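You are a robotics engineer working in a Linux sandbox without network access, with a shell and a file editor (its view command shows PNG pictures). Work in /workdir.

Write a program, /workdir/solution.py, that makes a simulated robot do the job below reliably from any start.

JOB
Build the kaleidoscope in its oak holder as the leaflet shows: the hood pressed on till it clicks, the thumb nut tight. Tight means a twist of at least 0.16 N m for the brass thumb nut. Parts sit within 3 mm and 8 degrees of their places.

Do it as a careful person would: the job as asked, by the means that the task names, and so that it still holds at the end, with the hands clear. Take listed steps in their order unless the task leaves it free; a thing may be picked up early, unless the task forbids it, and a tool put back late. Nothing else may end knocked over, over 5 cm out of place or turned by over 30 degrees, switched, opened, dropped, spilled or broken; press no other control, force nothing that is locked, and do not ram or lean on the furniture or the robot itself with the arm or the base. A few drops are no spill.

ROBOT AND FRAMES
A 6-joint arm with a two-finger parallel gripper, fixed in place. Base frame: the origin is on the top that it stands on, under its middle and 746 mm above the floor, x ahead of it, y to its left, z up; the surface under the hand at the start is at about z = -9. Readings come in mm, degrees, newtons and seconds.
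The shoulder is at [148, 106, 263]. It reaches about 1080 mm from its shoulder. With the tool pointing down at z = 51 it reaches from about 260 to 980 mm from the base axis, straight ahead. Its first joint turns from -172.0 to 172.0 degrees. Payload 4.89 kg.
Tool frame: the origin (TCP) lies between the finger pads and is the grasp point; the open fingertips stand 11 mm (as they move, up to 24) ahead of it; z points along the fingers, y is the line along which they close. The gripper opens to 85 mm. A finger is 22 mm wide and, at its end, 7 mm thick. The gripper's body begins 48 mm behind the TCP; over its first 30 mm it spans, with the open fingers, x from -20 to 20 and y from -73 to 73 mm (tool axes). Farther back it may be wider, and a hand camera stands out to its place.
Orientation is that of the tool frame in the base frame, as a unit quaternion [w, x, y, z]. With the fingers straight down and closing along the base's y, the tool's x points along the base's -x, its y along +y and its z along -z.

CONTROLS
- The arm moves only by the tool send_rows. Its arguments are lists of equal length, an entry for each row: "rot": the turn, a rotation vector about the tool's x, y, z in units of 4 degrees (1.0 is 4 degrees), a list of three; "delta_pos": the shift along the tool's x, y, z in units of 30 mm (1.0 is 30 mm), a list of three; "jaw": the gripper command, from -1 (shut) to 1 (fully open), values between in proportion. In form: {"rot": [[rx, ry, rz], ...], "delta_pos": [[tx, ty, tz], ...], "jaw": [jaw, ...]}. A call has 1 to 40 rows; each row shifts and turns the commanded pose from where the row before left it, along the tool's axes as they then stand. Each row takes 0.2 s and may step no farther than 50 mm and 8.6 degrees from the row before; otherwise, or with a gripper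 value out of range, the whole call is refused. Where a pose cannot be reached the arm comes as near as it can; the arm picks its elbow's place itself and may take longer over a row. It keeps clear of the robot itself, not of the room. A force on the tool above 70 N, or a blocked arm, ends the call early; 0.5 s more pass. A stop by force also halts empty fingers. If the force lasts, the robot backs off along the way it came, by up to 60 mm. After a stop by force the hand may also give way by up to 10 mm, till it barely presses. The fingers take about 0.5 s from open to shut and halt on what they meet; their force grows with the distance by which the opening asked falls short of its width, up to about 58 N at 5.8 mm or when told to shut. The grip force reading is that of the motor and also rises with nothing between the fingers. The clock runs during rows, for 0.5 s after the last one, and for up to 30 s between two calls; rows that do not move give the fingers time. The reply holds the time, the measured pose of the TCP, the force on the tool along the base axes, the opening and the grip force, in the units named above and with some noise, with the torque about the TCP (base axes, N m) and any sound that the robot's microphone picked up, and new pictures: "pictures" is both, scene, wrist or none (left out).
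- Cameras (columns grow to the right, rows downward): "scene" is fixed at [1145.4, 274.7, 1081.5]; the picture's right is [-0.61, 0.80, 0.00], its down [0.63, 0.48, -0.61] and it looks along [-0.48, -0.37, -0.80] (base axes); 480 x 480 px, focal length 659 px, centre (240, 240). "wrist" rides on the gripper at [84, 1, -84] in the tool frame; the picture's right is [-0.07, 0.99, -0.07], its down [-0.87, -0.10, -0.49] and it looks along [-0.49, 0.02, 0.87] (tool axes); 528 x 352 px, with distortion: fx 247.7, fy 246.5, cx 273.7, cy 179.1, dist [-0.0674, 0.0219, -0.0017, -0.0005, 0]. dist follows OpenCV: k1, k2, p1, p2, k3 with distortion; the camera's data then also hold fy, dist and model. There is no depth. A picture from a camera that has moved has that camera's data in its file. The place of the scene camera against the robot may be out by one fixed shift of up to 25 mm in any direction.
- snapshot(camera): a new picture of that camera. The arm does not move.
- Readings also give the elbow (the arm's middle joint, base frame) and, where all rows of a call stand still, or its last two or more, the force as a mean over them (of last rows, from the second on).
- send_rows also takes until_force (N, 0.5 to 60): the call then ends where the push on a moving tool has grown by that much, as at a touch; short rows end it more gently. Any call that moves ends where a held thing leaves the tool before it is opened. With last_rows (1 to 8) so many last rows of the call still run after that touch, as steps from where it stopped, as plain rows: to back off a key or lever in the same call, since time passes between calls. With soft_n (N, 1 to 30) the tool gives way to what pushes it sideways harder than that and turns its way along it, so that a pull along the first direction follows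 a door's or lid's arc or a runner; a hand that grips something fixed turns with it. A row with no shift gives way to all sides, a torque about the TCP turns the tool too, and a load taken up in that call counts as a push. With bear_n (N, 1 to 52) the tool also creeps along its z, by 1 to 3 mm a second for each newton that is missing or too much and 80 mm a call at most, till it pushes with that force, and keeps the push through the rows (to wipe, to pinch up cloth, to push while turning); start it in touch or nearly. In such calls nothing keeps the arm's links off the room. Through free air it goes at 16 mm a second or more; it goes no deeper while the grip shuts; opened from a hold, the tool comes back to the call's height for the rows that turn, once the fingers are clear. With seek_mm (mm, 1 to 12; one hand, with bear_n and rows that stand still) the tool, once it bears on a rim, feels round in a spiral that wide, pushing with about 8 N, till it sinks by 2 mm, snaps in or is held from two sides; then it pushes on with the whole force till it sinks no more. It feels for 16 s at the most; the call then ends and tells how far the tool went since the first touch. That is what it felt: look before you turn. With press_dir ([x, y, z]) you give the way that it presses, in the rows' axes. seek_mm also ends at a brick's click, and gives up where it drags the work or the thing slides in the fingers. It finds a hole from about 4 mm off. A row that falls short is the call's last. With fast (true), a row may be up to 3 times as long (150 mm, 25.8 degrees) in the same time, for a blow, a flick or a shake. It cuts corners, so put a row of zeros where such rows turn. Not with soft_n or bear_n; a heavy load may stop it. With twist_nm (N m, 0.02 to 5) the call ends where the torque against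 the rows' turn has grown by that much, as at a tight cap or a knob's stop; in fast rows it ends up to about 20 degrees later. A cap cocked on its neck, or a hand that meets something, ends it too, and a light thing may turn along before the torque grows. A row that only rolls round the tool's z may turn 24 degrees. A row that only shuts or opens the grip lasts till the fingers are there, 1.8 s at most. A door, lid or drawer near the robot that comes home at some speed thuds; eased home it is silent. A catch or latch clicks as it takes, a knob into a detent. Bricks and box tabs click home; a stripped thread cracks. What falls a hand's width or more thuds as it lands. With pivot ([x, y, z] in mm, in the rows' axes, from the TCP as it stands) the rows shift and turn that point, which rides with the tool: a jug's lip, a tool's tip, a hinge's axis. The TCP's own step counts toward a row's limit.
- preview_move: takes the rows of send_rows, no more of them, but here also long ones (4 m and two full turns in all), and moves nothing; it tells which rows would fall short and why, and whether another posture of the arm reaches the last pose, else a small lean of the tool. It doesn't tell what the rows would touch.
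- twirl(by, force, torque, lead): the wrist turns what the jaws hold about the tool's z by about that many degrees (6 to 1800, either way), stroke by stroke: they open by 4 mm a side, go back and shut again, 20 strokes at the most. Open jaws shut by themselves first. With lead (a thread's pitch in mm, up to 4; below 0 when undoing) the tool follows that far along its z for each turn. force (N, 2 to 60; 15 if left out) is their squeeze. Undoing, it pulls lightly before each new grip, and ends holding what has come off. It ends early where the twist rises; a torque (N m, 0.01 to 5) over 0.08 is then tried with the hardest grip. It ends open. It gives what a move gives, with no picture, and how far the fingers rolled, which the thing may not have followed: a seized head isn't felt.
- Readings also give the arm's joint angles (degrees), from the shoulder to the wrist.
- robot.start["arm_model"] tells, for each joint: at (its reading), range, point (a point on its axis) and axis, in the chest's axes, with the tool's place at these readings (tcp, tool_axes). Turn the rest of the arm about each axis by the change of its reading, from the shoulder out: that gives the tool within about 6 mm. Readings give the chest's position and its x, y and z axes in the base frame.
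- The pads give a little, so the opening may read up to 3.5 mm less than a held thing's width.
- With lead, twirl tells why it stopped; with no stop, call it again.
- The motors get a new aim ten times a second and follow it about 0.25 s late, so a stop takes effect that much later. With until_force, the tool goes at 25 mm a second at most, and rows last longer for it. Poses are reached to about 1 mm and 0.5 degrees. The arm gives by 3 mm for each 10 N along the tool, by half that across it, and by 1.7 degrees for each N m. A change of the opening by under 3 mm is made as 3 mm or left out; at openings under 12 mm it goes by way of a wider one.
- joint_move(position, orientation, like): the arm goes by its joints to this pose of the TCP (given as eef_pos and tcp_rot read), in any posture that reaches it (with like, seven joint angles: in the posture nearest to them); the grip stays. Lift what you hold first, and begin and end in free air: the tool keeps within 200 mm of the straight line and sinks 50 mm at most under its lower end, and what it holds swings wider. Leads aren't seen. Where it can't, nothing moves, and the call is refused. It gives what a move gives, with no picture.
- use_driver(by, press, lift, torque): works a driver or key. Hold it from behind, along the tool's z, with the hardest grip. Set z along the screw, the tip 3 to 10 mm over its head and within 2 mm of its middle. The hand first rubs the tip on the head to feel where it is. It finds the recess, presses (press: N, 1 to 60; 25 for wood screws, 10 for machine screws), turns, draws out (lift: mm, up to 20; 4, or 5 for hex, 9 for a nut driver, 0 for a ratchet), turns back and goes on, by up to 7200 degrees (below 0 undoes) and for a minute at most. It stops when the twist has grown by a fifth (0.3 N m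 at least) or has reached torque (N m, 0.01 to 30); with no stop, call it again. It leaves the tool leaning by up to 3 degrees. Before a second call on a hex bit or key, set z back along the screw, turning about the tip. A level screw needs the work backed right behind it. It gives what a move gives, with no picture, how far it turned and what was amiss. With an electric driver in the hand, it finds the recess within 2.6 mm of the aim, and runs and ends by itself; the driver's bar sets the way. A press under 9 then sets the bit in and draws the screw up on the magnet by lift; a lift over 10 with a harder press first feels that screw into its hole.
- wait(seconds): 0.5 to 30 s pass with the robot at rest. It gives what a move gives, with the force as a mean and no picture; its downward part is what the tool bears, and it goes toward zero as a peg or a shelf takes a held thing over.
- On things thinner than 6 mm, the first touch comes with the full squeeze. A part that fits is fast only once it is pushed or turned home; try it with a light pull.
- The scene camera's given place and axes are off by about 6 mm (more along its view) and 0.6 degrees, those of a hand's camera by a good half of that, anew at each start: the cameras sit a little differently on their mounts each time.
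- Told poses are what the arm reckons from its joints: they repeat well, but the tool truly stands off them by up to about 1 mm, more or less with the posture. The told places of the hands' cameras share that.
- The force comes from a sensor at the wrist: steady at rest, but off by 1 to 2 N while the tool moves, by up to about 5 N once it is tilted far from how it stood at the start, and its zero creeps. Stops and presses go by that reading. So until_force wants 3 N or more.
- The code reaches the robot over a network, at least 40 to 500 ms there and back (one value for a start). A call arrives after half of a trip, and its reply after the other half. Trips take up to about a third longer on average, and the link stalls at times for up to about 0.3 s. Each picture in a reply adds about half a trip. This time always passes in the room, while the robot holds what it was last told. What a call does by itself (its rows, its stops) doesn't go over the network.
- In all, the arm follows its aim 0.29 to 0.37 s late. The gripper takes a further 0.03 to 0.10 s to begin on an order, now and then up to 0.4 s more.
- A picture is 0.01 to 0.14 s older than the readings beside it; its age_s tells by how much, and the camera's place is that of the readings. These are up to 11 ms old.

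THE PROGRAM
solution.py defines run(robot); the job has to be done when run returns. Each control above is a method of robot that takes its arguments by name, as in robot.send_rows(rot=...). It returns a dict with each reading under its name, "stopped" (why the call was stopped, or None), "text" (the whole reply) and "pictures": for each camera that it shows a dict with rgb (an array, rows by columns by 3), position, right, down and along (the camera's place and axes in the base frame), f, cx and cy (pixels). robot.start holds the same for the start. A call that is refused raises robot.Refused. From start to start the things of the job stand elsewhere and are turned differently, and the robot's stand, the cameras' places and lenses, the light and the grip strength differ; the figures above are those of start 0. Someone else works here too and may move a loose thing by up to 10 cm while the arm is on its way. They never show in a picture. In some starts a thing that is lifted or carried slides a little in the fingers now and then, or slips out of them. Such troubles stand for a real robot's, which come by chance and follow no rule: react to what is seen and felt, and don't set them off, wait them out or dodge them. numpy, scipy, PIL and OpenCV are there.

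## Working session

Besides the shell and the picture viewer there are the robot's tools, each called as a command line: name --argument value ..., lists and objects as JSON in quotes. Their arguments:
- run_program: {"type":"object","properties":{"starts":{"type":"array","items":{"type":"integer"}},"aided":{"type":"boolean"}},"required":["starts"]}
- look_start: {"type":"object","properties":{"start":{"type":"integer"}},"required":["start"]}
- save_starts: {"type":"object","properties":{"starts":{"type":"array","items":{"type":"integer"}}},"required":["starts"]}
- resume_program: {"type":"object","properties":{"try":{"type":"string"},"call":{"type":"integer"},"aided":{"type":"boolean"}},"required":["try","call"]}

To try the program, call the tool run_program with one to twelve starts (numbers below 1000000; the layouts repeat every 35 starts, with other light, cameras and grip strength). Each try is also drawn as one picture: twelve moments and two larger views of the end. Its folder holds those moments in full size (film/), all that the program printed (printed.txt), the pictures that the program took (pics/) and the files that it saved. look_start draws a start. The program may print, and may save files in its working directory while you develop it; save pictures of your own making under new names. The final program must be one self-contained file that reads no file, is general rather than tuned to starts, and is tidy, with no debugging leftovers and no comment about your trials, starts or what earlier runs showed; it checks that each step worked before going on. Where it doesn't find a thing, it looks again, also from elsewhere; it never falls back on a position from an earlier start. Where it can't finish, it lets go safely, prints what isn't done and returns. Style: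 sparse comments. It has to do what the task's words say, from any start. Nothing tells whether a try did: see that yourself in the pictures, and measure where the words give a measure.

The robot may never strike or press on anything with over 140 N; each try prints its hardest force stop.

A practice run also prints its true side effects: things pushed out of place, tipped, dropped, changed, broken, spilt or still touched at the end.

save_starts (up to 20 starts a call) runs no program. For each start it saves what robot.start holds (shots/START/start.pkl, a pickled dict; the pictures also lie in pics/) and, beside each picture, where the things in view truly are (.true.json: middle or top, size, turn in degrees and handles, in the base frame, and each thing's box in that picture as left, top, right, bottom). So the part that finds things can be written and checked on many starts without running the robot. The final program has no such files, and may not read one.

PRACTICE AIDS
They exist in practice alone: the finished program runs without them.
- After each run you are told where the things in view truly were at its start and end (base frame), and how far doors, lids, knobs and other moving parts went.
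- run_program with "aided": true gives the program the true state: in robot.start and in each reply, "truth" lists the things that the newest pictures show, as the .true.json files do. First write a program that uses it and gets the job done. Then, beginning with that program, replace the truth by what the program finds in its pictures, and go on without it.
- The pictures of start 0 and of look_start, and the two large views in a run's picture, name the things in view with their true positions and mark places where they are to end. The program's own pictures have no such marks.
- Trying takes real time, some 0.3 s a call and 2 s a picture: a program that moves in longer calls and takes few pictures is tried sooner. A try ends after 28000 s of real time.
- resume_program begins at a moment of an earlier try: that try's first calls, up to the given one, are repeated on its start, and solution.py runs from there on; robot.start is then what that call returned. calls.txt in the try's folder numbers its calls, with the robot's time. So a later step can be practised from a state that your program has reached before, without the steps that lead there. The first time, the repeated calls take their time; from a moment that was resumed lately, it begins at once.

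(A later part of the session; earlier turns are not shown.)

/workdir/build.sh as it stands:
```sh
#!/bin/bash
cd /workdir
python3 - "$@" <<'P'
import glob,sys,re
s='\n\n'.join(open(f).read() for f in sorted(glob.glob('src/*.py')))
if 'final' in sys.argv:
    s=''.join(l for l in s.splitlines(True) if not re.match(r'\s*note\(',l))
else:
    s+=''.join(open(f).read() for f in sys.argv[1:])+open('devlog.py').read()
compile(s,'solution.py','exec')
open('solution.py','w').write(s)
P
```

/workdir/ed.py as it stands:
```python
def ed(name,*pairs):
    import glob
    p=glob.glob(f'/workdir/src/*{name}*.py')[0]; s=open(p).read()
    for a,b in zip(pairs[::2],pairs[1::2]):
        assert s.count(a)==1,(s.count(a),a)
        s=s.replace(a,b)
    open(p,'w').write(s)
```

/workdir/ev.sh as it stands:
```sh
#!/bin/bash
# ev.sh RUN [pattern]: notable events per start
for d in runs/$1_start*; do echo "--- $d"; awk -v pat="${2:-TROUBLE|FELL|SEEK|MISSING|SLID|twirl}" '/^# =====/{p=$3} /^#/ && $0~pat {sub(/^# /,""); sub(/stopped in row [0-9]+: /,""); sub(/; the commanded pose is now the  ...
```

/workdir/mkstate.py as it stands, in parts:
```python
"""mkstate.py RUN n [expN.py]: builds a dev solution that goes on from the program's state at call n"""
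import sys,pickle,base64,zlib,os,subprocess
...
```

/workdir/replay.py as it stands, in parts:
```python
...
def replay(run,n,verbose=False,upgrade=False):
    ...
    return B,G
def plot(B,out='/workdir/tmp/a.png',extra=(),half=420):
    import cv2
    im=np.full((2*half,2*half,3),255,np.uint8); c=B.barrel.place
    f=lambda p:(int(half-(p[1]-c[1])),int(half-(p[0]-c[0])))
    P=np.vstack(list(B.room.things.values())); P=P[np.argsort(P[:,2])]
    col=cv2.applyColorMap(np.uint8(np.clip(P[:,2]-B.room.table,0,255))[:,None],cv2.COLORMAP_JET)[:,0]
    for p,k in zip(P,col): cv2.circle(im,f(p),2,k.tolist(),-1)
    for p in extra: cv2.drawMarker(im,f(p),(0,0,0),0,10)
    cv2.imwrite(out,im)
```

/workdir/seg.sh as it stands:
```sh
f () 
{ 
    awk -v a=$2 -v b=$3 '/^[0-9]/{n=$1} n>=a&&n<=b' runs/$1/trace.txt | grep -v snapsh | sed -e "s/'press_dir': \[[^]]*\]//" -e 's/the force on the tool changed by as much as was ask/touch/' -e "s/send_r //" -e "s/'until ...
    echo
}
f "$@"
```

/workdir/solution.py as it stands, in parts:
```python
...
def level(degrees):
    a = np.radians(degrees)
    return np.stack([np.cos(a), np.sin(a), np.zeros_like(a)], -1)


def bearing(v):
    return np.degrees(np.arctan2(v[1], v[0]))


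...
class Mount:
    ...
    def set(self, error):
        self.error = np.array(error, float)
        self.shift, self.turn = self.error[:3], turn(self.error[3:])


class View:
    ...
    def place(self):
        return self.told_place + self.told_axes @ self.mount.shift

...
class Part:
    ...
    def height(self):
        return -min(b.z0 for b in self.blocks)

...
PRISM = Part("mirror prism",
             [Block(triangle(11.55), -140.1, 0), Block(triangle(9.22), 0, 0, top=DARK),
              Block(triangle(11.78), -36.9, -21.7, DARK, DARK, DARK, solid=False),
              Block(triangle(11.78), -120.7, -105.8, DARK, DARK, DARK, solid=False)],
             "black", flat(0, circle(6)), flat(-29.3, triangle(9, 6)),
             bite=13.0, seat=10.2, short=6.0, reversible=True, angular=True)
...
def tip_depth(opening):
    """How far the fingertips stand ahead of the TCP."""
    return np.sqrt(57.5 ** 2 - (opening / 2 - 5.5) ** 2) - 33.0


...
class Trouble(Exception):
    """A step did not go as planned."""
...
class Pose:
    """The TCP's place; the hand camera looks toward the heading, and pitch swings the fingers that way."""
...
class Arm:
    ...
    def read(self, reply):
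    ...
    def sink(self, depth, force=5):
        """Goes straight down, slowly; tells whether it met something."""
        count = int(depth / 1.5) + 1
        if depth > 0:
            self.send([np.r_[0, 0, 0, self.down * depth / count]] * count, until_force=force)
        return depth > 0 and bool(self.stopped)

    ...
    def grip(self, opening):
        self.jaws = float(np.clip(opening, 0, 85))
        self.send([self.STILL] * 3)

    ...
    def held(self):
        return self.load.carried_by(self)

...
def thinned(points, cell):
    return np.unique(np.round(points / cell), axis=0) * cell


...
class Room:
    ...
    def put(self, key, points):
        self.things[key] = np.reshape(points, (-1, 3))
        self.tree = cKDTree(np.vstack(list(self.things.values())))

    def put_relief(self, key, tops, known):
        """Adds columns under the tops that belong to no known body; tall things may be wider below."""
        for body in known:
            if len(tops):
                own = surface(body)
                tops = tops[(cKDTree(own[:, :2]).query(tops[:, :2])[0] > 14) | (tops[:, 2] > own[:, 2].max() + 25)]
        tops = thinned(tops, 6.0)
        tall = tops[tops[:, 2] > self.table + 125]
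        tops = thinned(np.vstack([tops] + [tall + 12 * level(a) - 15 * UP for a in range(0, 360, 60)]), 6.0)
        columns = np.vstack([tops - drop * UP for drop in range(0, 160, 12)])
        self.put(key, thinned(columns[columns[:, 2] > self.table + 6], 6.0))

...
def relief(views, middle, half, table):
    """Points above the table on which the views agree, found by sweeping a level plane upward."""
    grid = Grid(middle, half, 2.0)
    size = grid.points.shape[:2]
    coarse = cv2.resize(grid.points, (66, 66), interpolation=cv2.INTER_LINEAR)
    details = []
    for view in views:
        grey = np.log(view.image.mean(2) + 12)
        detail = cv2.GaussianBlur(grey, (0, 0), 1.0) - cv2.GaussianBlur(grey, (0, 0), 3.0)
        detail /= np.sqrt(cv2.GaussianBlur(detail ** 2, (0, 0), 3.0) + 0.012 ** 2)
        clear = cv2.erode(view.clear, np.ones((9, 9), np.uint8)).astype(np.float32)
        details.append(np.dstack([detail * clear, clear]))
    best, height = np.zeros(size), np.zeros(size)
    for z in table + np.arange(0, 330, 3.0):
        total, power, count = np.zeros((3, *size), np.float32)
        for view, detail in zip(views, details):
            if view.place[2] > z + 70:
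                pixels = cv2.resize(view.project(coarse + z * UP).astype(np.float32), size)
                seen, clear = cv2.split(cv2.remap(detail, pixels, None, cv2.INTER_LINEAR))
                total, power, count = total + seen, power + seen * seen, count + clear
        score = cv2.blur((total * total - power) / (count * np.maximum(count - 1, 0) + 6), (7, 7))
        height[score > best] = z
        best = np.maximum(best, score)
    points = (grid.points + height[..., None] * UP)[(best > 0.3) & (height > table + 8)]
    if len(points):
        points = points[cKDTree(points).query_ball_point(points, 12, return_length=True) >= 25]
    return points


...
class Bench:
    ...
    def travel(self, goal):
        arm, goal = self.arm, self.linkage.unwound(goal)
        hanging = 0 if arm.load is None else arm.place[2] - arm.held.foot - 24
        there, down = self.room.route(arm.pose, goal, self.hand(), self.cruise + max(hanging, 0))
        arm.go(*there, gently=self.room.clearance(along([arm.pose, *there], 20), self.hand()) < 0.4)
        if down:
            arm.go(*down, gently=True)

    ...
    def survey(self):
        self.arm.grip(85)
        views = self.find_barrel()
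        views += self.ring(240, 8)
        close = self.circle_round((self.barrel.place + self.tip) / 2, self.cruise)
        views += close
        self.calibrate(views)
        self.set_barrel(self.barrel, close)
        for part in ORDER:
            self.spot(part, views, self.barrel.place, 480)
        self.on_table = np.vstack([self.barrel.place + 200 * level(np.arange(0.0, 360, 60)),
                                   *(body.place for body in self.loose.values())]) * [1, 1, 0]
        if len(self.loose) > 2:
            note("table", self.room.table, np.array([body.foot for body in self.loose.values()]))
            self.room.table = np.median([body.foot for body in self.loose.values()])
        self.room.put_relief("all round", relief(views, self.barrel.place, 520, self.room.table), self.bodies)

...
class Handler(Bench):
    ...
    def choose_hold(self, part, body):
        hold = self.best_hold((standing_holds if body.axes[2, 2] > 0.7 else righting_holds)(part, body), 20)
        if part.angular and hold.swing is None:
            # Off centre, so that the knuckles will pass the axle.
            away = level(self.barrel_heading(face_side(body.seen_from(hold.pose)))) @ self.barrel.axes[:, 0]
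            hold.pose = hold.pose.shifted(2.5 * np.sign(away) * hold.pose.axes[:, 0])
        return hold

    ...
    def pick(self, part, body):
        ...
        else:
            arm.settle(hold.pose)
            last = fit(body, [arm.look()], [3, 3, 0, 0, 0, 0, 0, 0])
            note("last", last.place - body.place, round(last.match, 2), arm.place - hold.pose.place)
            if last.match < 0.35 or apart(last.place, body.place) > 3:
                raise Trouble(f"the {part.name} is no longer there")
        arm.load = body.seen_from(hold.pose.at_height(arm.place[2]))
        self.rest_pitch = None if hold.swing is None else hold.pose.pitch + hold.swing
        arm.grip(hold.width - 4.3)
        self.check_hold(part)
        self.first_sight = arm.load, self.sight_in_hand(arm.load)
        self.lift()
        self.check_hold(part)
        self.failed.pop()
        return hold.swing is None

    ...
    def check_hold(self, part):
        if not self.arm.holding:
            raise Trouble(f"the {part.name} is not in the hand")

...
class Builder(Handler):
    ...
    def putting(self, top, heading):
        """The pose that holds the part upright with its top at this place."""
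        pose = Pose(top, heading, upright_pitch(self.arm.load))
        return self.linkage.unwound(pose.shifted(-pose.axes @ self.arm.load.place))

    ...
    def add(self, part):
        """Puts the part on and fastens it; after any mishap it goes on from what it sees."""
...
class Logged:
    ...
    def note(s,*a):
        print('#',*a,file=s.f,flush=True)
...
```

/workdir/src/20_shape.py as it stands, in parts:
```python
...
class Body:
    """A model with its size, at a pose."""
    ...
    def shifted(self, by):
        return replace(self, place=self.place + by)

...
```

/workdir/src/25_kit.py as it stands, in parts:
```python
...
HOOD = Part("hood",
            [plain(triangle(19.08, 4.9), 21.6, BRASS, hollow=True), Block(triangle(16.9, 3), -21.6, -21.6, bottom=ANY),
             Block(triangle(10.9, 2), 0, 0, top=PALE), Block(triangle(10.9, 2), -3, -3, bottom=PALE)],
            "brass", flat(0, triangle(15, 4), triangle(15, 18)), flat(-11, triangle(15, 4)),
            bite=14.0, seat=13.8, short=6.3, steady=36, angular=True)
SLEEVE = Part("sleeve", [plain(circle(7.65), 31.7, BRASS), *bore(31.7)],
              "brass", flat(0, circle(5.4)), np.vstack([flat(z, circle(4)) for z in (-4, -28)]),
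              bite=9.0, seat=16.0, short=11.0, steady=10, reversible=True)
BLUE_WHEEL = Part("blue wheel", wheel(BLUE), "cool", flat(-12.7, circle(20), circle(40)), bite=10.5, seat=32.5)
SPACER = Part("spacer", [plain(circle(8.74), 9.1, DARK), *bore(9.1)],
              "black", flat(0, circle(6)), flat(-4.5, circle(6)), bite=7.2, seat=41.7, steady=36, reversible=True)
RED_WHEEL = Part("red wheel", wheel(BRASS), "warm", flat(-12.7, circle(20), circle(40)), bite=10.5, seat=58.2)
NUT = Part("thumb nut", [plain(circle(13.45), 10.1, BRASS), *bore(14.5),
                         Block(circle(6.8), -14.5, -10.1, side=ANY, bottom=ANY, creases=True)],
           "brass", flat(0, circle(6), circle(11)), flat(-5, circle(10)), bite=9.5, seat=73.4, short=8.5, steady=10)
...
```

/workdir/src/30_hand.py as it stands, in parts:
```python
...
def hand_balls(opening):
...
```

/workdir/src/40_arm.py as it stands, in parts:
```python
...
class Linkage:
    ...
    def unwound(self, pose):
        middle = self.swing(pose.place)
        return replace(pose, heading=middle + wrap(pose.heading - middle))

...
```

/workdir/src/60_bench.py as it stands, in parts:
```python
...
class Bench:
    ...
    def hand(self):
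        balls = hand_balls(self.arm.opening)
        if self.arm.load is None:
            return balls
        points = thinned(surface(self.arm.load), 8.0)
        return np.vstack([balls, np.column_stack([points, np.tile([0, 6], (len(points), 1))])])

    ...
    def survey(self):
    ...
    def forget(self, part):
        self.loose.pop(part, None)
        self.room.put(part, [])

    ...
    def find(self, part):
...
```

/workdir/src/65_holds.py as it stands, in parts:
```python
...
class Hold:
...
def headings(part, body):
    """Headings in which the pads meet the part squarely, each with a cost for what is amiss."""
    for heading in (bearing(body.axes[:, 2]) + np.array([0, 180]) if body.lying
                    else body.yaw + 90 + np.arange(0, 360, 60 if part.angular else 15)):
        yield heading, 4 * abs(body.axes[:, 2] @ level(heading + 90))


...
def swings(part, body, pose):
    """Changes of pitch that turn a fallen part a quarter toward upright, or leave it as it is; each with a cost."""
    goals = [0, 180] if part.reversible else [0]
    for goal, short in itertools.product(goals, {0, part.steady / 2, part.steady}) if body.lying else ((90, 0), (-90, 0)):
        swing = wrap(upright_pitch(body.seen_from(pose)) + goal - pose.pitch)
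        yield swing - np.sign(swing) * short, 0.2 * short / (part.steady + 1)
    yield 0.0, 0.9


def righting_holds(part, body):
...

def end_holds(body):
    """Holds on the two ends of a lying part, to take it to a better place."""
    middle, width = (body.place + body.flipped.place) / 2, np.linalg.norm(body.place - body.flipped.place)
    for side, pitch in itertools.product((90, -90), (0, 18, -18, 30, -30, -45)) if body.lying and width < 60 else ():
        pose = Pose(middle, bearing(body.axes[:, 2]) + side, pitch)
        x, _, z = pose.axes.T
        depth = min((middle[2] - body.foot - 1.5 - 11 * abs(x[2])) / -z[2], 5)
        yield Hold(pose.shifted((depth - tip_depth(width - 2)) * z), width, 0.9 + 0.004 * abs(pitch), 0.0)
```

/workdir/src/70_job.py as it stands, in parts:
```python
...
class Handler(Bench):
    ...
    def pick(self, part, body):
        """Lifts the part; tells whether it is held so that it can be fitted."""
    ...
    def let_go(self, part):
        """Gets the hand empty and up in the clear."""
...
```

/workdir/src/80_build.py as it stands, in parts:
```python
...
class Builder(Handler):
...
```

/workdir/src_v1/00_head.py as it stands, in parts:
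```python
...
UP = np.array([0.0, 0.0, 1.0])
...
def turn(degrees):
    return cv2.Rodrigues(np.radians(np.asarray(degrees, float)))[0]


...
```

resume_program --try "016_start71" --call 437

```text
start 71: the program ran to its end; ended at 1696 s after 483 calls; force stops 0; side effects: none; picture: runs/018_start71/film.png
truly, at the start (base frame, mm): mirror prism middle [764.0, -259.0, 75.0], turned 77.0 degrees; long brass sleeve middle [759.0, -308.0, 17.0], turned 55.0 degrees; blue glass wheel middle [583.0, -165.0, 9.0], turned -77.0 degrees; black spacer middle [764.0, -380.0, 5.0], turned 31.0 degrees; red glass wheel middle [522.0, -379.0, 9.0], turned 10.0 degrees; brass end hood middle [771.0, -136.0, 11.0], turned 92.0 degrees; brass thumb nut middle [909.0, -384.0, 8.0], turned 50.0 degrees; copper patina bottle middle [366.0, -262.0, 74.0], turned 147.0 degrees; pink glass lozenge middle [280.0, -447.0, 10.0], turned 119.0 degrees; purple glass petal middle [298.0, -340.0, 11.0], turned 152.0 degrees; kaleidoscope leaflet middle [595.0, -614.0, 128.0], turned 174.0 degrees; yellow glass petal middle [198.0, -406.0, 11.0], turned 175.0 degrees; kaleidoscope barrel middle [644.0, -324.0, 120.0], turned 174.0 degrees; pink glass lozenge middle [223.0, -275.0, 10.0], turned 162.0 degrees; orange glass petal middle [324.0, -178.0, 11.0], turned 157.0 degrees
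truly, at the end (base frame, mm): blue glass wheel middle [640.0, -356.0, 179.0], turned -147.0 degrees; red glass wheel middle [640.0, -358.0, 207.0], turned -26.0 degrees; brass end hood middle [650.0, -330.0, 157.0], turned 55.0 degrees; brass thumb nut middle [938.0, -366.0, 13.0], turned -102.0 degrees; grinder coolant bottle middle [936.0, -128.0, 74.0], turned 67.0 degrees; kaleidoscope barrel middle [643.0, -327.0, 120.0], turned 174.0 degrees; water cup middle [1102.0, -379.0, 57.0], turned -70.0 degrees
With the thumb nut: there is no room for the hand.
With the thumb nut: there is no room for the hand.
With the thumb nut: there is no room for the hand.
With the thumb nut: there is no room for the hand.
With the thumb nut: there is no room for the hand.
With the thumb nut: there is no room for the hand.
With the thumb nut: there is no room for the hand.
With the thumb nut: there is no room for the hand.
With the thumb nut: there is no room for the hand.
With the thumb nut: there is no room for the hand.
With the thumb nut: there is no room for the hand.
With the thumb nut: there is no room for the hand.
With the thumb nut: there is no room for the hand.
With the thumb nut: there is no room for the hand.
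With the thumb nut: there is no room for the hand.
With the thumb nut: there is no room for the hand.
With the thumb nut: there is no room for the hand.
With the thumb nut: there is no room for the hand.
With the thumb nut: there is no room for the hand.
With the thumb nut: there is no room for the hand.
FAILED the thumb nut could not be fitted
```

```bash
cd /workdir && grep -n '^#' runs/018_start71/trace.txt | head -5; cat >> replay.py <<'E'
def why(B,G,poses,hand):
    places,axes=map(np.array,zip(*[(p.place,p.axes) for p in poses])); ease,links=B.linkage.balls(places,axes)
    hands=np.tile(hand,(len(places),1)); hands[:,:3]=(places[:,None]+hand[:,:3]@axes.transpose(0,2,1)).reshape(-1,3)
    balls=np.vstack([links,hands]); out=[]
    for k,P in B.room.things.items():
        if len(P):
            d,i=G['cKDTree'](P).query(balls[:,:3]); j=np.argmin(d-balls[:,3]); out.append((round((d-balls[:,3])[j]),getattr(k,'name',k),balls[j,3],P[i[j]].round()))
    return round(float(ease),1),min(out,key=lambda o:o[0])
E
cat > t11.py <<'E'
from replay import *
B,G=replay('018_start71',27); globals().update({k:v for k,v in G.items() if k[0]!='_'})
body=Body(NUT.blocks,B.barrel.scale,np.zeros(3),turn([0,0,-11.5])@turn([0,90,0])); body=body.shifted(np.array([940.4,-368.4,11.8])-body.middle)
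B.forget(NUT)
for h in [*righting_holds(NUT,body),*end_holds(body)]:
    pose=B.linkage.unwound(h.pose); hand=hand_balls(h.width+20); ps=[pose.shifted(z*UP) for z in (0,10,20,32)]
    w=why(B,G,ps,hand)
    if w[0]>-4: print(round(pose.heading),pose.pitch,w)
plot(B,extra=[body.middle],half=500)
import cv2; cv2.imwrite('tmp/a.png',cv2.imread('tmp/a.png')[:600,150:850])
E
python3 t11.py
```

```text
2:# ===== thumb nut
16:# spot thumb nut (array([ 940.45, -368.21,   11.73]), 0.7, array([ 0.98, -0.2 ,  0.  ]))
17:# pose -inf None
28:# pose -inf None
29:# TROUBLE there is no room for the hand [ 889.7 -244.4  302.8]
-11 36 (6.2, (-61, 'barrel', np.float64(63.0), array([ 632., -386.,  202.], dtype=float32)))
-11 28 (6.3, (-56, 'barrel', np.float64(63.0), array([ 672., -396.,  201.], dtype=float32)))
-11 20 (6.4, (-33, 'barrel', np.float64(63.0), array([ 641., -361.,  228.], dtype=float32)))
-11 0 (-3.9, (-18, 'barrel', np.float64(63.0), array([ 641., -357.,  228.], dtype=float32)))
-192 0 (-3.9, (-18, 'barrel', np.float64(63.0), array([ 641., -357.,  228.], dtype=float32)))
-192 -20 (1.8, (-33, 'barrel', np.float64(63.0), array([ 641., -361.,  228.], dtype=float32)))
-192 -36 (1.6, (-61, 'barrel', np.float64(63.0), array([ 632., -386.,  202.], dtype=float32)))
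-192 -54 (1.0, (-43, 'barrel', np.float64(46.0), array([ 657., -330.,  118.], dtype=float32)))
-191 -60 (0.7, (-45, 'barrel', np.float64(46.0), array([ 648., -333.,   58.], dtype=float32)))
78 0 (-3.6, (-17, 'barrel', np.float64(63.0), array([ 641., -357.,  228.], dtype=float32)))
78 -18 (-2.0, (-7, 'barrel', np.float64(63.0), array([ 656., -311.,  203.], dtype=float32)))
78 -30 (-1.5, (0, 'near by', np.float64(5.0), array([ 960., -378.,   12.])))
78 -45 (-1.8, (1, 'near by', np.float64(5.0), array([ 960., -378.,   12.])))
-102 0 (-3.6, (-17, 'barrel', np.float64(63.0), array([ 641., -357.,  228.], dtype=float32)))
-102 18 (-2.0, (-7, 'barrel', np.float64(63.0), array([ 656., -311.,  203.], dtype=float32)))
-102 30 (-1.5, (0, 'near by', np.float64(5.0), array([ 960., -378.,   12.])))
```

View /workdir/tmp/a.png

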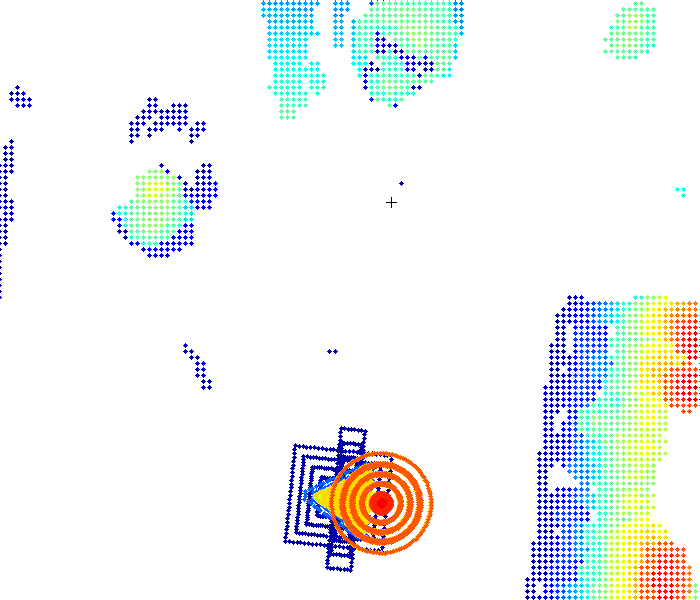

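```bash
cd /workdir && python3 - <<'E'
from ed import ed
s=open('src/65_holds.py').read()
s=s[:s.index('def end_holds')]+'''def carrying_holds(part, body):
    """Holds that are good enough to take a fallen part to a better place."""
    for heading, pitch in itertools.product(bearing(body.axes[:, 1]) + np.arange(0, 360, 15),
                                            (0, 18, -18, 26, -26, 34, -34, -45)):
        pose = Pose(body.middle, heading, pitch)
        x, y, z = pose.axes.T
        across = (body.corners - pose.place) @ y
        width, depth = np.ptp(across), min((pose.place[2] - body.foot - 1.5 - 11 * abs(x[2])) / -z[2], 6)
        if width < 60:
            yield Hold(pose.shifted((across.min() + width / 2) * y + (depth - tip_depth(width - 2)) * z), width,
                       0.8 + 0.004 * abs(pitch) + (0.02 if part.angular else 0.005) * width, 0.0)
'''
open('src/65_holds.py','w').write(s)
ed('holds','''    yield 0.0, 0.9
''','',', or leave it as it is; each with a cost',', each with a cost')
ed('job','*end_holds(body)','*carrying_holds(part, body)',
'''        arm.grip(hold.width - 4.3)
        self.check_hold(part)
''','''        arm.grip(hold.width - 4.3)
        while hold.swing == 0 and not arm.holding and arm.jaws > 5:
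            arm.grip(arm.jaws - 4)
        self.check_hold(part)
''')
ed('search','''    points = (grid.points + height[..., None] * UP)[(best > 0.3) & (height > table + 8)]
    if len(points):
        points = points[cKDTree(points).query_ball_point(points, 12, return_length=True) >= 25]
    return points
''','''    return (grid.points + height[..., None] * UP)[(best > 0.3) & (height > table + 8)]
''')
ed('room','''        tops = thinned(tops, 6.0)
''','''        tops = thinned(tops[cKDTree(tops).query_ball_point(tops, 12, return_length=True) >= 25], 6.0)
''')
s=open('mkstate.py').read()
s+='''
s=open('solution.py').read().replace("for _ in range(20):\\n            note(\\"=====","for _ in range(10):\\n            note(\\"====="); open('solution.py','w').write(s)
'''
open('mkstate.py','w').write(s)
E
python3 -c "
import numpy as np
from scipy.spatial import cKDTree
t=np.zeros((0,3)); print(t[cKDTree(t).query_ball_point(t,12,return_length=True)>=25])"
cat > t11.py <<'E'
from replay import *
import time
B,G=replay('018_start71',27,upgrade=['holds','job','build']); globals().update({k:v for k,v in G.items() if k[0]!='_'})
B.forget(NUT); B.room.put('near by',[]); B.room.put('all round',[])
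for P in ([940.4,-368.4,11.8],[960,-300,12],[900,-450,12],[980,-390,12],[780,-370,12]):
  body=Body(NUT.blocks,B.barrel.scale,np.zeros(3),turn([0,0,-11.5])@turn([0,90,0])); body=body.shifted(np.array(P)-body.middle)
  t=time.time()
  try: B.choose_hold(NUT,body)
  except Trouble: pass
  print(time.time()-t)
E
python3 t11.py
```

```text
[]
pose -0.2 (array([ 938., -355.,   25.]), 93, -45, 0.0, np.float64(1.08))
0.0990605354309082
pose -0.04 (array([ 958., -295.,   29.]), -71, 18, 0.0, np.float64(0.99))
0.09806942939758301
pose -0.26 (array([ 895., -453.,   29.]), 33, 18, 0.0, np.float64(1.01))
0.13069462776184082
pose -inf None
0.08958649635314941
pose 0.75 (array([ 794., -373.,   29.]), -191, 20, np.float64(-84.99999999999999), np.float64(0.09))
0.1984724998474121
```

```bash
cd /workdir; python3 mkstate.py 016_start71 437; grep -c 'range(10):' solution.py
```

```text
1
```

resume_program --try "016_start71" --call 437

```text
start 71: the program ran to its end; ended at 1651 s after 267 calls; force stops 0; side effects: none; picture: runs/019_start71/film.png
truly, at the start (base frame, mm): mirror prism middle [764.0, -259.0, 75.0], turned 77.0 degrees; long brass sleeve middle [759.0, -308.0, 17.0], turned 55.0 degrees; blue glass wheel middle [583.0, -165.0, 9.0], turned -77.0 degrees; black spacer middle [764.0, -380.0, 5.0], turned 31.0 degrees; red glass wheel middle [522.0, -379.0, 9.0], turned 10.0 degrees; brass end hood middle [771.0, -136.0, 11.0], turned 92.0 degrees; brass thumb nut middle [909.0, -384.0, 8.0], turned 50.0 degrees; copper patina bottle middle [366.0, -262.0, 74.0], turned 147.0 degrees; pink glass lozenge middle [280.0, -447.0, 10.0], turned 119.0 degrees; purple glass petal middle [298.0, -340.0, 11.0], turned 152.0 degrees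; kaleidoscope leaflet middle [595.0, -614.0, 128.0], turned 174.0 degrees; yellow glass petal middle [198.0, -406.0, 11.0], turned 175.0 degrees; kaleidoscope barrel middle [644.0, -324.0, 120.0], turned 174.0 degrees; pink glass lozenge middle [223.0, -275.0, 10.0], turned 162.0 degrees; orange glass petal middle [324.0, -178.0, 11.0], turned 157.0 degrees
truly, at the end (base frame, mm): blue glass wheel middle [640.0, -354.0, 180.0], turned -148.0 degrees; red glass wheel middle [640.0, -355.0, 207.0], turned -27.0 degrees; brass end hood middle [650.0, -328.0, 157.0], turned 55.0 degrees; brass thumb nut middle [640.0, -354.0, 225.0], turned 134.0 degrees; kaleidoscope barrel middle [643.0, -325.0, 120.0], turned 174.0 degrees; kaleidoscope leaflet middle [595.0, -614.0, 128.0], turned 174.0 degrees; copper patina bottle middle [366.0, -262.0, 74.0], turned 147.0 degrees; purple glass petal middle [298.0, -340.0, 11.0], turned 152.0 degrees; pink glass lozenge middle [280.0, -447.0, 10.0], turned 119.0 degrees; orange glass petal middle [324.0, -178.0, 11.0], turned 157.0 degrees
While letting go of the thumb nut: stopped in row 12: the held thing left the tool; the commanded pose is now the measured one.
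With the thumb nut: stopped in row 4: the held thing left the tool; the commanded pose is now the measured one.
added thumb nut
```

```bash
cd /workdir && ./ev.sh 019 '.' | sed -e 's/np.float64//g' -e 's/array//g' | grep -v -e 'in place' -e lean | cut -c1-130; grep -n 'left the tool' -B6 runs/019_start71/trace.txt | grep send_r | cut -c1-130
```

```text
--- runs/019_start71
1 thumb ===== thumb nut
14 thumb spot thumb nut (([ 940.44, -368.18,   11.78]), 0.73, ([ 0.98, -0.2 ,  0.  ]))
14 thumb pose -inf None
24 thumb pose -0.44 (([ 938., -355.,   25.]), 94, -45, 0.0, (1.08))
32 thumb close 2 [-0.84  0.15 -0.02] [ 0.98 -0.2   0.  ] 0.47 0.77
32 thumb pose -0.17 (([ 937., -355.,   25.]), 94, -45, 0.0, (1.08))
37 thumb last [0.05 0.25 0.  ] 0.74 [-0.26  0.26 -0.54]
40 thumb in hand [ 0.02  0.04 -0.21] 0.03 0.24
43 thumb in hand [0.05 0.05 0.2 ] -0.21 0.24
43 thumb pose 1.94 (([ 573., -159.,   26.]), 0, -45, None, (-0.97))
46 thumb in hand [-0.06 -0.01  0.07] 0.07 0.16
51 thumb set down -1.2193259019520895
54 thumb ===== thumb nut
67 thumb spot thumb nut (([ 559.56, -161.22,   13.44]), 0.74, ([-0., -1.,  0.]))
67 thumb pose 0.88 (([ 560., -174.,   28.]), 90, 28, (-90.00000000000001), (0.0))
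74 thumb close 2 [ 0.3  -0.61 -0.22] [-0. -1.  0.] 0.31 0.72
74 thumb pose 1.13 (([ 560., -174.,   28.]), 90, 28, (-90.00000000000001), (0.0))
79 thumb last [-0.   -0.09  0.  ] 0.5 [0.28 0.43 0.42]
81 thumb in hand [-0.63  0.2   1.2 ] -0.16 0.45
84 thumb in hand [ 0.78  0.11 -1.29] -0.98 0.61
84 thumb pose 2.04 (([ 574., -155.,   23.]), 20, -62, None, (-1.1))
85 thumb TROUBLE in let_go the held thing left the tool [ 563.8 -167.1  277.7]
87 thumb ===== thumb nut
100 thumb spot thumb nut (([366.06, -38.58,  12.91]), 0.69, ([0.69, 0.72, 0.  ]))
112 thumb spot thumb nut (([365.95, -38.32,  13.64]), 0.73, ([0.7 , 0.72, 0.  ]))
112 thumb pose 0.52 (([376., -28.,  31.]), -134, 20, (-85.0), (0.09))
116 thumb close 1 [ 1.21  0.05 -0.16] [0.7  0.71 0.  ] 0.41 0.87
116 thumb pose 0.72 (([377., -28.,  31.]), -134, 20, (-85.0), (0.09))
121 thumb last [-0.24 -0.14  0.  ] 0.78 [0.7  0.42 0.41]
123 thumb in hand [-1.79  0.3   1.5 ] 0.13 0.72
126 thumb in hand [ 0.22 -0.1   0.23] -0.04 0.91
126 thumb pose 1.79 (([ 653., -149.,   26.]), 40, -65, None, (-0.97))
129 thumb in hand [ 0.36 -0.04 -0.08] 0.4 0.91
134 thumb set down 1.0023388527962638
137 thumb ===== thumb nut
150 thumb spot thumb nut (([ 640.23, -160.47,   10.01]), 0.89, ([0., 0., 1.]))
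150 thumb pose 1.0 (([ 640., -160.,   29.]), -30, 0, None, (0.0))
157 thumb close 2 [ 0.18 -0.06 -0.04] [0. 0. 1.] 0.41 0.9
157 thumb pose 1.25 (([ 640., -161.,   29.]), -30, 0, None, (0.0))
162 thumb last [ 0.34 -0.19  0.  ] 0.86 [-0.31  0.23  0.62]
164 thumb in hand [-0.04  0.09 -0.72] 0.05 0.93
165 thumb TROUBLE the held thing left the tool [ 640.2 -160.8   61.6]
167 thumb ===== thumb nut
180 thumb spot thumb nut (([ 634.37, -171.43,   10.58]), 0.92, ([0., 0., 1.]))
180 thumb pose 0.96 (([ 634., -171.,   30.]), 15, 0, None, (0.0))
187 thumb close 2 [-0.24  0.01 -0.15] [0. 0. 1.] 0.45 0.92
187 thumb pose 1.21 (([ 634., -171.,   30.]), 15, 0, None, (0.0))
192 thumb last [0.05 0.23 0.  ] 0.9 [-0.43 -0.28  0.25]
194 thumb in hand [-0.37  0.37 -0.07] 0.21 0.93
199 thumb  
202 thumb in hand [-0.09 -0.28  0.17] 0.54 0.83
207 thumb sunk thumb nut 6.6 [ 0.3  -0.44]
208 thumb twirl  [-0.3  2.6 -1.4] 900.0
217 thumb ===== thumb nut
224 thumb twirl  [ 0.5  2.3 -4. ] 900.0
233 thumb ===== thumb nut
240 thumb twirl the twist at the wrist rose to the torque asked for [ 0.4  0.2 -0.4] 332.0
249 thumb ===== thumb nut
256 thumb twirl the twist at the wrist rose to the torque asked for [-0.  -0.4  0.4] 6.0
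265 thumb ===== thumb nut
101-82 send_r 4 {'until_force': 7} 1109.2 [560.0, -174.0, 60.0] F [0.1, 0.4, -1.7] T [-0.06, 0.04, 0.0] o 25.2 18.1  
102-83 send_r 4 {'until_force': 7} 1111.8 [559.7, -173.6, 92.0] F [0.1, -0.2, -1.6] T [0.0, 0.03, -0.01] o 25.2 17.7  
106:85 send_r 23  1116.0 [563.8, -167.1, 277.7] F [0.2, 0.9, -0.3] T [-0.19, 0.0, -0.01] o 22.0 0.1 stopped in row 12: the held th
200-161 send_r 2 {'until_force': 5} 1297.8 [640.1, -160.3, 29.9] F [0.6, -0.5, -0.4] T [0.01, 0.09, 0.02] o 47.3 0.0  
203-163 send_r 3  1300.2 [640.1, -160.3, 30.0] F [0.5, -0.4, -0.1] T [0.02, 0.07, 0.0] o 27.3 22.0  
206:165 send_r 4 {'until_force': 7} 1302.9 [640.2, -160.8, 61.6] F [0.4, 0.1, -0.7] T [-0.06, 0.06, 0.0] o 22.3 0.1 stopped in row
```

```bash
cd /workdir; ./seg.sh 016_start79 168 172 80; python3 mkstate.py 016_start79 170
```

```text
168 14  308.7 [787.2, -139.9, 194.9] F [-0.1, -0.1, -0.3] T [0.0, -0.03, 0.0] o 
# TROUBLE in let_go stopped in row 6: the held thing left the tool; the commande
169 3  310.2 [787.2, -139.8, 195.0] F [0.2, 0.3, -0.2] T [-0.05, 0.02, 0.0] o 65
170 4 {7} 312.7 [786.9, -139.6, 227.3] F [0.3, -0.1, -0.1] T [0.01, 0.02, -0.01]
# ===== hood
171 3  314.2 [786.9, -139.6, 227.2] F [0.2, -0.2, 0.0] T [0.02, 0.01, -0.01] o 8
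172 17  318.4 [856.6, -172.8, 339.9] F [-1.1, 0.1, 0.0] T [-0.03, -0.15, -0.08] 
```

resume_program --try "016_start79" --call 170

```text
start 79: the program ran to its end; ended at 673 s after 176 calls; force stops 0; side effects: none; picture: runs/020_start79/film.png
truly, at the start (base frame, mm): mirror prism middle [628.0, -241.0, 55.0], turned -62.0 degrees; long brass sleeve middle [566.0, -205.0, 9.0], turned -55.0 degrees; blue glass wheel middle [508.0, -147.0, 2.0], turned 47.0 degrees; black spacer middle [772.0, -437.0, -1.0], turned 59.0 degrees; red glass wheel middle [519.0, -409.0, 2.0], turned -93.0 degrees; brass end hood middle [841.0, -170.0, 5.0], turned 158.0 degrees; brass thumb nut middle [818.0, -416.0, 1.0], turned -163.0 degrees; pink glass lozenge middle [298.0, -340.0, 5.0], turned 139.0 degrees; yellow glass petal middle [333.0, -458.0, 4.0], turned 177.0 degrees; rose frame middle [134.0, -334.0, 5.0], turned 164.0 degrees; rose window leaflet middle [100.0, -575.0, 120.0], turned 174.0 degrees; teal glass lozenge middle [304.0, -244.0, 5.0], turned 142.0 degrees; pink glass lozenge middle [422.0, -410.0, 5.0], turned 125.0 degrees; purple glass petal middle [416.0, -311.0, 4.0], turned -147.0 degrees; orange glass petal middle [409.0, -203.0, 4.0], turned -177.0 degrees; red glass petal middle [-35.0, -252.0, 4.0], turned 135.0 degrees
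truly, at the end (base frame, mm): long brass sleeve middle [566.0, -205.0, 9.0], turned -55.0 degrees; blue glass wheel middle [508.0, -147.0, 2.0], turned 47.0 degrees; black spacer middle [772.0, -437.0, -1.0], turned 59.0 degrees; red glass wheel middle [519.0, -409.0, 2.0], turned -93.0 degrees; brass end hood middle [689.0, -352.0, 122.0], turned 54.0 degrees; brass thumb nut middle [818.0, -416.0, 1.0], turned -163.0 degrees; kaleidoscope barrel middle [683.0, -350.0, 92.0], turned 174.0 degrees; kaleidoscope leaflet middle [652.0, -635.0, 120.0], turned 174.0 degrees; pink glass lozenge middle [422.0, -410.0, 5.0], turned 125.0 degrees; purple glass petal middle [416.0, -311.0, 4.0], turned -147.0 degrees; yellow glass petal middle [333.0, -458.0, 4.0], turned 177.0 degrees; orange glass petal middle [409.0, -203.0, 4.0], turned -177.0 degrees; pink glass lozenge middle [298.0, -340.0, 5.0], turned 139.0 degrees; teal glass lozenge middle [304.0, -244.0, 5.0], turned 142.0 degrees
added hood
```

```bash
cd /workdir && cat > all.sh <<'E'
#!/bin/bash
./ev.sh $1 '.' | sed -e 's/np.float64//g' -e 's/array//g' -e 's/[()]//g' -e 's/  */ /g' -e 's/\.\([0-9][0-9]\)[0-9]*/.\1/g' | grep -v -e ' lean ' -e ' last ' -e '=====' -e '^[0-9]* [a-z]* *$' | grep -v -E "${2:-zzz}" | cut -c1-120
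E
chmod +x all.sh; ./all.sh 020
```

```text
--- runs/020_start79
14 hood spot hood [767.88, -51.07, 5.67], 0.78, [ 0., 0., -1.]
26 hood spot hood [767.55, -51.04, 6.27], 0.8, [0., 0., 1.]
26 hood pose 1.0 [769., -45., 26.], -14, 0, None, 0.0
33 hood close 2 [-0.12 0.8 -0.72] [ 0. 0. -1.] 0.83 0.83
33 hood pose 1.0 [767., -43., 22.], -14, 28, -90.0, 0.0
40 hood close 2 [ 0.13 -0.2 -0.58] [ 0. 0. -1.] 0.64 0.84
40 hood pose 1.25 [767., -44., 22.], -14, 28, -90.0, 0.0
47 hood in hand [-0.02 -0.1 0.17] -0.2 0.82
50 hood in hand [-0.5 -0.07 0.18] -0.05 0.82
50 hood pose 1.94 [ 709., -164., 25.], 40, -62, None, -1.01
53 hood in hand [-0.72 0.23 0.16] -0.1 0.63
58 hood set down 0.69
74 hood spot hood [ 701.94, -181.1 , 10.57], 0.88, [0.78, 0.63, 0. ]
74 hood pose 0.69 [ 703., -180., 17.], -141, 0, -53.99, 0.19
81 hood close 2 [-0.4 0.2 0.76] [-0.78 -0.63 -0. ] 0.8 0.8
81 hood pose 0.74 [ 700., -182., 18.], 39, 0, -54.0, 0.19
88 hood close 2 [0.31 0.22 0.27] [-0.78 -0.63 -0. ] 0.62 0.83
88 hood pose 0.99 [ 700., -182., 18.], 39, 0, -54.0, 0.19
96 hood in hand [0.42 0.22 0.45] -0.29 0.88
99 hood in hand [0.08 0.02 0.39] 0.28 0.93
99 hood pose 1.92 [ 701., -180., 16.], 20, -54, None, -0.96
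102 hood in hand [ 0.29 -0.05 -0.18] 0.34 0.82
107 hood set down 0.11
123 hood spot hood [ 709.25, -177.21, 5.38], 0.92, [0., 0., 1.]
123 hood pose 0.98 [ 708., -184., 25.], -10, 0, None, 0.0
130 hood close 2 [-0.27 0.32 -0.38] [0. 0. 1.] 0.44 0.89
130 hood pose 1.23 [ 708., -183., 24.], -10, 0, None, 0.0
137 hood in hand [0.11 0.23 0.66] -0.45 0.9
141 hood in hand [ 0.25 -0.18 -0.14] 0.44 0.92
146 hood sunk hood 1.7 [0.57 0.13]
156 hood in place hood [0.59 0.06 0.25] 0.84
165 hood pressed snap 26 -0.49
174 hood in place hood [ 0.68 -0.43 -0.43] 0.83
```

```bash
cd /workdir; cat > exp6.py <<'E'

def run(robot):
    self=Builder(robot); self.survey()
    for part in (SLEEVE,SPACER,NUT,RED_WHEEL,HOOD,BLUE_WHEEL):
        if part in self.loose and self.loose[part].axes[2,2]>.99 and self.loose[part].match>.8 and part not in (NUT,HOOD): continue
        self.failed=[]
        for k in range(6):
            note('=====',part.name)
            try:
                ok=self.pick(part,self.find(part))
            except Trouble as t:
                note('TROUBLE',t); ok=isinstance(t,Missing)
            self.let_go(part)
            if ok: break
        print(part.name,k,ok)
E
./build.sh exp6.py
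```

```text
(no output)
```

resume_program --try "010_start7" --call 457

```text
start 7: the program ran to its end; ended at 2129 s after 666 calls; force stops 0; side effects: scope prism was dropped, not set down; scope warm was dropped, not set down; scope cool was dropped, not set down; scope sleeve was dropped, not set down; picture: runs/021_start7/film.png
truly, at the start (base frame, mm): mirror prism middle [921.0, -281.0, 61.0], turned -134.0 degrees; long brass sleeve middle [925.0, -107.0, 9.0], turned -119.0 degrees; blue glass wheel middle [552.0, -83.0, 2.0], turned 23.0 degrees; black spacer middle [769.0, -285.0, -1.0], turned -10.0 degrees; red glass wheel middle [524.0, -389.0, 2.0], turned 42.0 degrees; brass end hood middle [714.0, -101.0, 5.0], turned 15.0 degrees; brass thumb nut middle [957.0, -202.0, 1.0], turned -34.0 degrees; pink glass lozenge middle [356.0, -407.0, 5.0], turned -147.0 degrees; purple glass petal middle [340.0, -299.0, 5.0], turned 153.0 degrees; pink glass lozenge middle [255.0, -290.0, 5.0], turned -175.0 degrees; yellow glass petal middle [202.0, -399.0, 5.0], turned 166.0 degrees; teal glass lozenge middle [203.0, -218.0, 5.0], turned 175.0 degrees; kaleidoscope leaflet middle [555.0, -569.0, 139.0], turned -175.0 degrees
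truly, at the end (base frame, mm): mirror prism middle [757.0, 26.0, 4.0], turned 152.0 degrees; long brass sleeve middle [883.0, -141.0, 9.0], turned -139.0 degrees; blue glass wheel middle [820.0, -80.0, 2.0], turned 31.0 degrees; black spacer middle [566.0, -99.0, -1.0], turned -33.0 degrees; red glass wheel middle [499.0, -260.0, 2.0], turned 90.0 degrees; brass end hood middle [496.0, -208.0, 8.0], turned -40.0 degrees; brass thumb nut middle [558.0, -99.0, 16.0], turned 55.0 degrees; kaleidoscope barrel middle [661.0, -236.0, 102.0], turned -175.0 degrees
spacer 1 True
thumb nut 5 False
red wheel 1 True
hood 2 True
blue wheel 0 True
```

```bash
cd /workdir && ./all.sh 021 'in hand'
```

```text
--- runs/021_start7
16 calibrate 270 [ 0.64 2.41 -1.2 0.18 -0.05 -0.29] 0.30
16 barrel [ 661.28, -232.77, 131.85], [0.99, 0.99, 0.94], 0.79
16 fine [ 661.28 -232.78 131.85] [0.99 0.99 0.94] -84.89 0.79
46 calibrate 1500 [ 1.16 3.12 -5.41 0.15 -0.07 -0.36] 0.27
46 fine [ 661.13 -233.17 131.81] [1.01 1.01 0.96] -84.55 0.83
46 spot mirror prism [761.85, 25.11, 5.8 ], 0.95, [0.48, 0.88, 0. ]
46 spot hood [ 701.48, -117.65, 4.6 ], 0.83, [ 0., 0., -1.]
46 spot sleeve [ 883.06, -140.93, 9.29], 0.86, [0., 0., 1.]
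46 spot blue wheel [ 847.97, -104.25, 2.86], 0.24, [0., 0., 1.]
46 spot spacer [ 828.63, -180.81, 1.9 ], 0.79, [0.59, 0.8 , 0. ]
46 spot red wheel [790.67, -71.4 , 10.46], 0.64, [0., 0., 1.]
46 spot thumb nut [ 841.43, -229.78, 0.73], 0.76, [0., 0., 1.]
46 table -6.32 [-5.85 -5.74 -5.9 -6.92 0.73 -8.33]
59 spacer spot spacer [ 828.43, -180.8 , 2.24], 0.97, [0.62, 0.79, 0. ]
59 spacer pose 0.71 [ 834., -174., 22.], 52, -20, 54.0, 0.21
66 spacer close 2 [ 0.1 -0.4 0.02] [0.62 0.79 0. ] 0.45 0.9
66 spacer pose 0.96 [ 834., -174., 22.], 52, -20, 54.0, 0.21
76 spacer pose 1.85 [550., -96., 22.], -20, 34, None, -0.86
84 spacer set down -0.38
100 spacer spot spacer [ 560.99, -100.85, -1.97], 0.83, [0., 0., 1.]
100 spacer pose 1.0 [ 561., -101., 20.], -30, 0, None, 0.0
107 spacer close 2 [-0.27 -0.05 -0.05] [0. 0. 1.] 0.36 0.87
107 spacer pose 1.25 [ 561., -101., 20.], -30, 0, None, 0.0
117 spacer pose 1.94 [ 560., -100., 21.], -20, 0, None, -0.95
125 spacer set down -0.44
141 thumb spot thumb nut [ 841.49, -229.87, 0.07], 0.89, [0., 0., 1.]
141 thumb pose 0.86 [ 841., -230., 20.], -30, 0, None, 0.0
148 thumb close 2 [-0.03 -0.07 -1.8 ] [ 0. 0. -1.] 0.74 0.74
148 thumb pose 0.61 [ 834., -242., 18.], -120, -54, 90.0, 0.29
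155 thumb close 2 [ 0.02 0.34 -0. ] [ 0. 0. -1.] 0.64 0.81
155 thumb pose 0.86 [ 834., -242., 18.], -120, -54, 90.0, 0.29
165 thumb pose 1.84 [544., -87., 22.], -40, 36, None, -0.85
172 thumb set down 9.04
188 thumb spot thumb nut [559.86, -99.66, 12.7 ], 0.76, [ 0.76, -0.65, 0. ]
188 thumb pose 0.06 [ 560., -100., 31.], -26, 0, 0.0, 0.94
195 thumb close 2 [ 0.91 -0.56 0.29] [ 0.76 -0.65 0. ] 0.48 0.81
195 thumb pose 0.31 [ 561., -100., 31.], -25, 0, 0.0, 0.94
205 thumb pose 2.19 [ 560., -100., 25.], -20, 0, None, -0.95
213 thumb set down 5.37
229 thumb spot thumb nut [558.75, -99.62, 13.41], 0.79, [ 0.82, -0.57, 0. ]
229 thumb pose 0.06 [ 559., -100., 31.], -34, 0, 0.0, 0.94
236 thumb close 2 [ 0.77 -0.68 0.11] [ 0.82 -0.57 0. ] 0.48 0.84
236 thumb pose 0.31 [ 560., -100., 32.], -35, 0, 0.0, 0.94
246 thumb pose 2.18 [ 560., -100., 25.], -40, 0, None, -0.95
254 thumb set down 5.91
270 thumb spot thumb nut [559.86, -99.25, 13.17], 0.77, [ 0.77, -0.64, 0. ]
270 thumb pose 0.05 [560., -99., 31.], -25, 0, 0.0, 0.94
277 thumb close 2 [ 0.79 -0.67 0.24] [ 0.77 -0.64 0. ] 0.44 0.82
277 thumb pose 0.3 [ 561., -100., 31.], -25, 0, 0.0, 0.94
287 thumb pose 2.19 [ 560., -100., 26.], -20, 0, None, -0.95
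295 thumb set down 5.79
311 thumb spot thumb nut [560.56, -99.64, 13.75], 0.79, [ 0.82, -0.57, 0. ]
311 thumb pose 0.06 [ 561., -100., 32.], -35, 0, 0.0, 0.94
318 thumb close 2 [ 0.52 -0.57 -0.02] [ 0.83 -0.56 0. ] 0.44 0.85
318 thumb pose 0.31 [ 561., -100., 32.], -34, 0, 0.0, 0.94
328 thumb pose 2.18 [ 560., -100., 26.], -40, 0, None, -0.95
336 thumb set down 6.01
352 thumb spot thumb nut [561.85, -98.58, 13.41], 0.77, [ 0.77, -0.64, 0. ]
352 thumb pose 0.06 [562., -99., 31.], -25, 0, 0.0, 0.94
359 thumb close 2 [ 0.74 -0.35 0.22] [ 0.77 -0.64 0. ] 0.47 0.85
359 thumb pose 0.3 [563., -99., 32.], -25, 0, 0.0, 0.94
369 thumb pose 2.19 [ 560., -100., 26.], -20, 0, None, -0.94
377 thumb set down 6.32
393 red spot red wheel [791.87, -72.78, 3.39], 0.56, [0., 0., 1.]
393 red pose 1.0 [792., -73., 24.], -15, 0, None, 0.0
400 red close 2 [-0.5 -0.16 6.77] [-0.14 0.09 0.99] 0 0.6
400 red pose 0.45 [788., -71., 30.], -30, 10, -9.84, 0.53
407 red close 2 [ 0.21 -0.01 0.15] [-0.15 0.09 0.99] 0 0.68
407 red pose 0.7 [789., -71., 30.], -29, 10, -9.84, 0.53
417 red pose 1.85 [ 500., -200., 24.], -40, 0, None, -0.85
425 red set down -1.17
441 red spot red wheel [ 499.52, -199.38, 1.75], 0.85, [0., 0., 1.]
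441 red pose 1.0 [ 500., -199., 22.], -45, 0, None, 0.0
448 red close 2 [ 0.34 -0.49 0.27] [0. 0. 1.] 0 0.68
448 red pose 1.25 [ 500., -200., 22.], -45, 0, None, 0.0
458 red pose 2.15 [ 500., -260., 24.], -40, 0, None, -0.91
466 red set down -1.92
482 hood spot hood [ 701.38, -117.58, 5.59], 0.77, [ 0., 0., -1.]
482 hood pose 0.61 [ 698., -126., 20.], 14, 20, -90.0, 0.0
489 hood close 2 [ 0.25 -0.07 -1.51] [ 0. 0. -1.] 0.53 0.79
489 hood pose 0.88 [ 698., -126., 19.], 14, 20, -90.0, 0.0
499 hood pose 1.38 [650., -26., 30.], 80, -70, None, -0.71
507 hood set down -0.29
523 hood spot hood [636.33, -39.42, 12.52], 0.91, [-0.16, -0.99, 0. ]
523 hood pose 0.71 [636., -39., 17.], 81, 0, -53.99, 0.19
530 hood close 2 [0.25 0.01 0.31] [-0.16 -0.99 0. ] 0.68 0.85
530 hood pose 0.96 [637., -39., 17.], 81, 0, -53.99, 0.19
541 hood pose 1.69 [ 821., -259., 13.], -120, -54, None, -0.78
549 hood set down 0.69
565 hood spot hood [ 815.67, -262.48, 3.58], 0.87, [0., 0., 1.]
565 hood pose 0.99 [ 811., -269., 21.], -34, 0, None, 0.0
572 hood close 2 [ 0.04 -0.12 0.03] [0. 0. 1.] 0.45 0.92
572 hood pose 1.24 [ 811., -269., 21.], -34, 0, None, 0.0
582 hood pose 1.84 [ 493., -204., 22.], -40, 0, None, -0.85
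590 hood set down 3.07
624 blue spot blue wheel [840.21, -99.52, 2.81], 0.96, [0., 0., 1.]
636 blue spot blue wheel [840.16, -99.73, 1.79], 0.97, [0., 0., 1.]
636 blue pose 1.0 [ 840., -100., 22.], -15, 0, None, 0.0
643 blue close 2 [ 0.47 -0.26 0.01] [0. 0. 1.] 0 0.94
643 blue pose 1.25 [ 841., -100., 22.], -15, 0, None, 0.0
653 blue pose 2.04 [820., -80., 24.], -20, 0, None, -0.79
661 blue set down -1.69
```

```bash
cd /workdir && python3 - <<'E'
from ed import ed
ed('job','''        if not arm.sink(16, force=3):
            raise Trouble(f"nothing bears the {part.name} here")
        note("set down", arm.held.foot - self.room.table)
''','''        touched = arm.sink(16, force=3)
        note("set down", arm.held.foot - self.room.table)
        if not touched or arm.held.foot > self.room.table + 4.5:
            raise Trouble("this is not the bare table")
''')
E
cat > exp7.py <<'E'

_feed=Builder.feed; _done=set()
def feed(self,part):
    if part is not PRISM and part not in _done:
        _done.add(part); rng=np.random.default_rng(int(abs(self.arm.place[0])*1000)); arm=self.arm
        if rng.random()<.7:
            pose=self.putting(self.tip+(part.height+rng.uniform(12,35))*UP+rng.uniform(3,40)*level(rng.uniform(0,360)),self.axle_heading)
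            self.travel(pose); note('DROP',pose.place-self.tip); arm.grip(arm.opening+10)
            raise Trouble('test drop')
    _feed(self,part)
Builder.feed=feed
E
./build.sh exp7.py; sed -i 's/for _ in range(20):/for _ in range(12):/' solution.py
```

```text
(no output)
```

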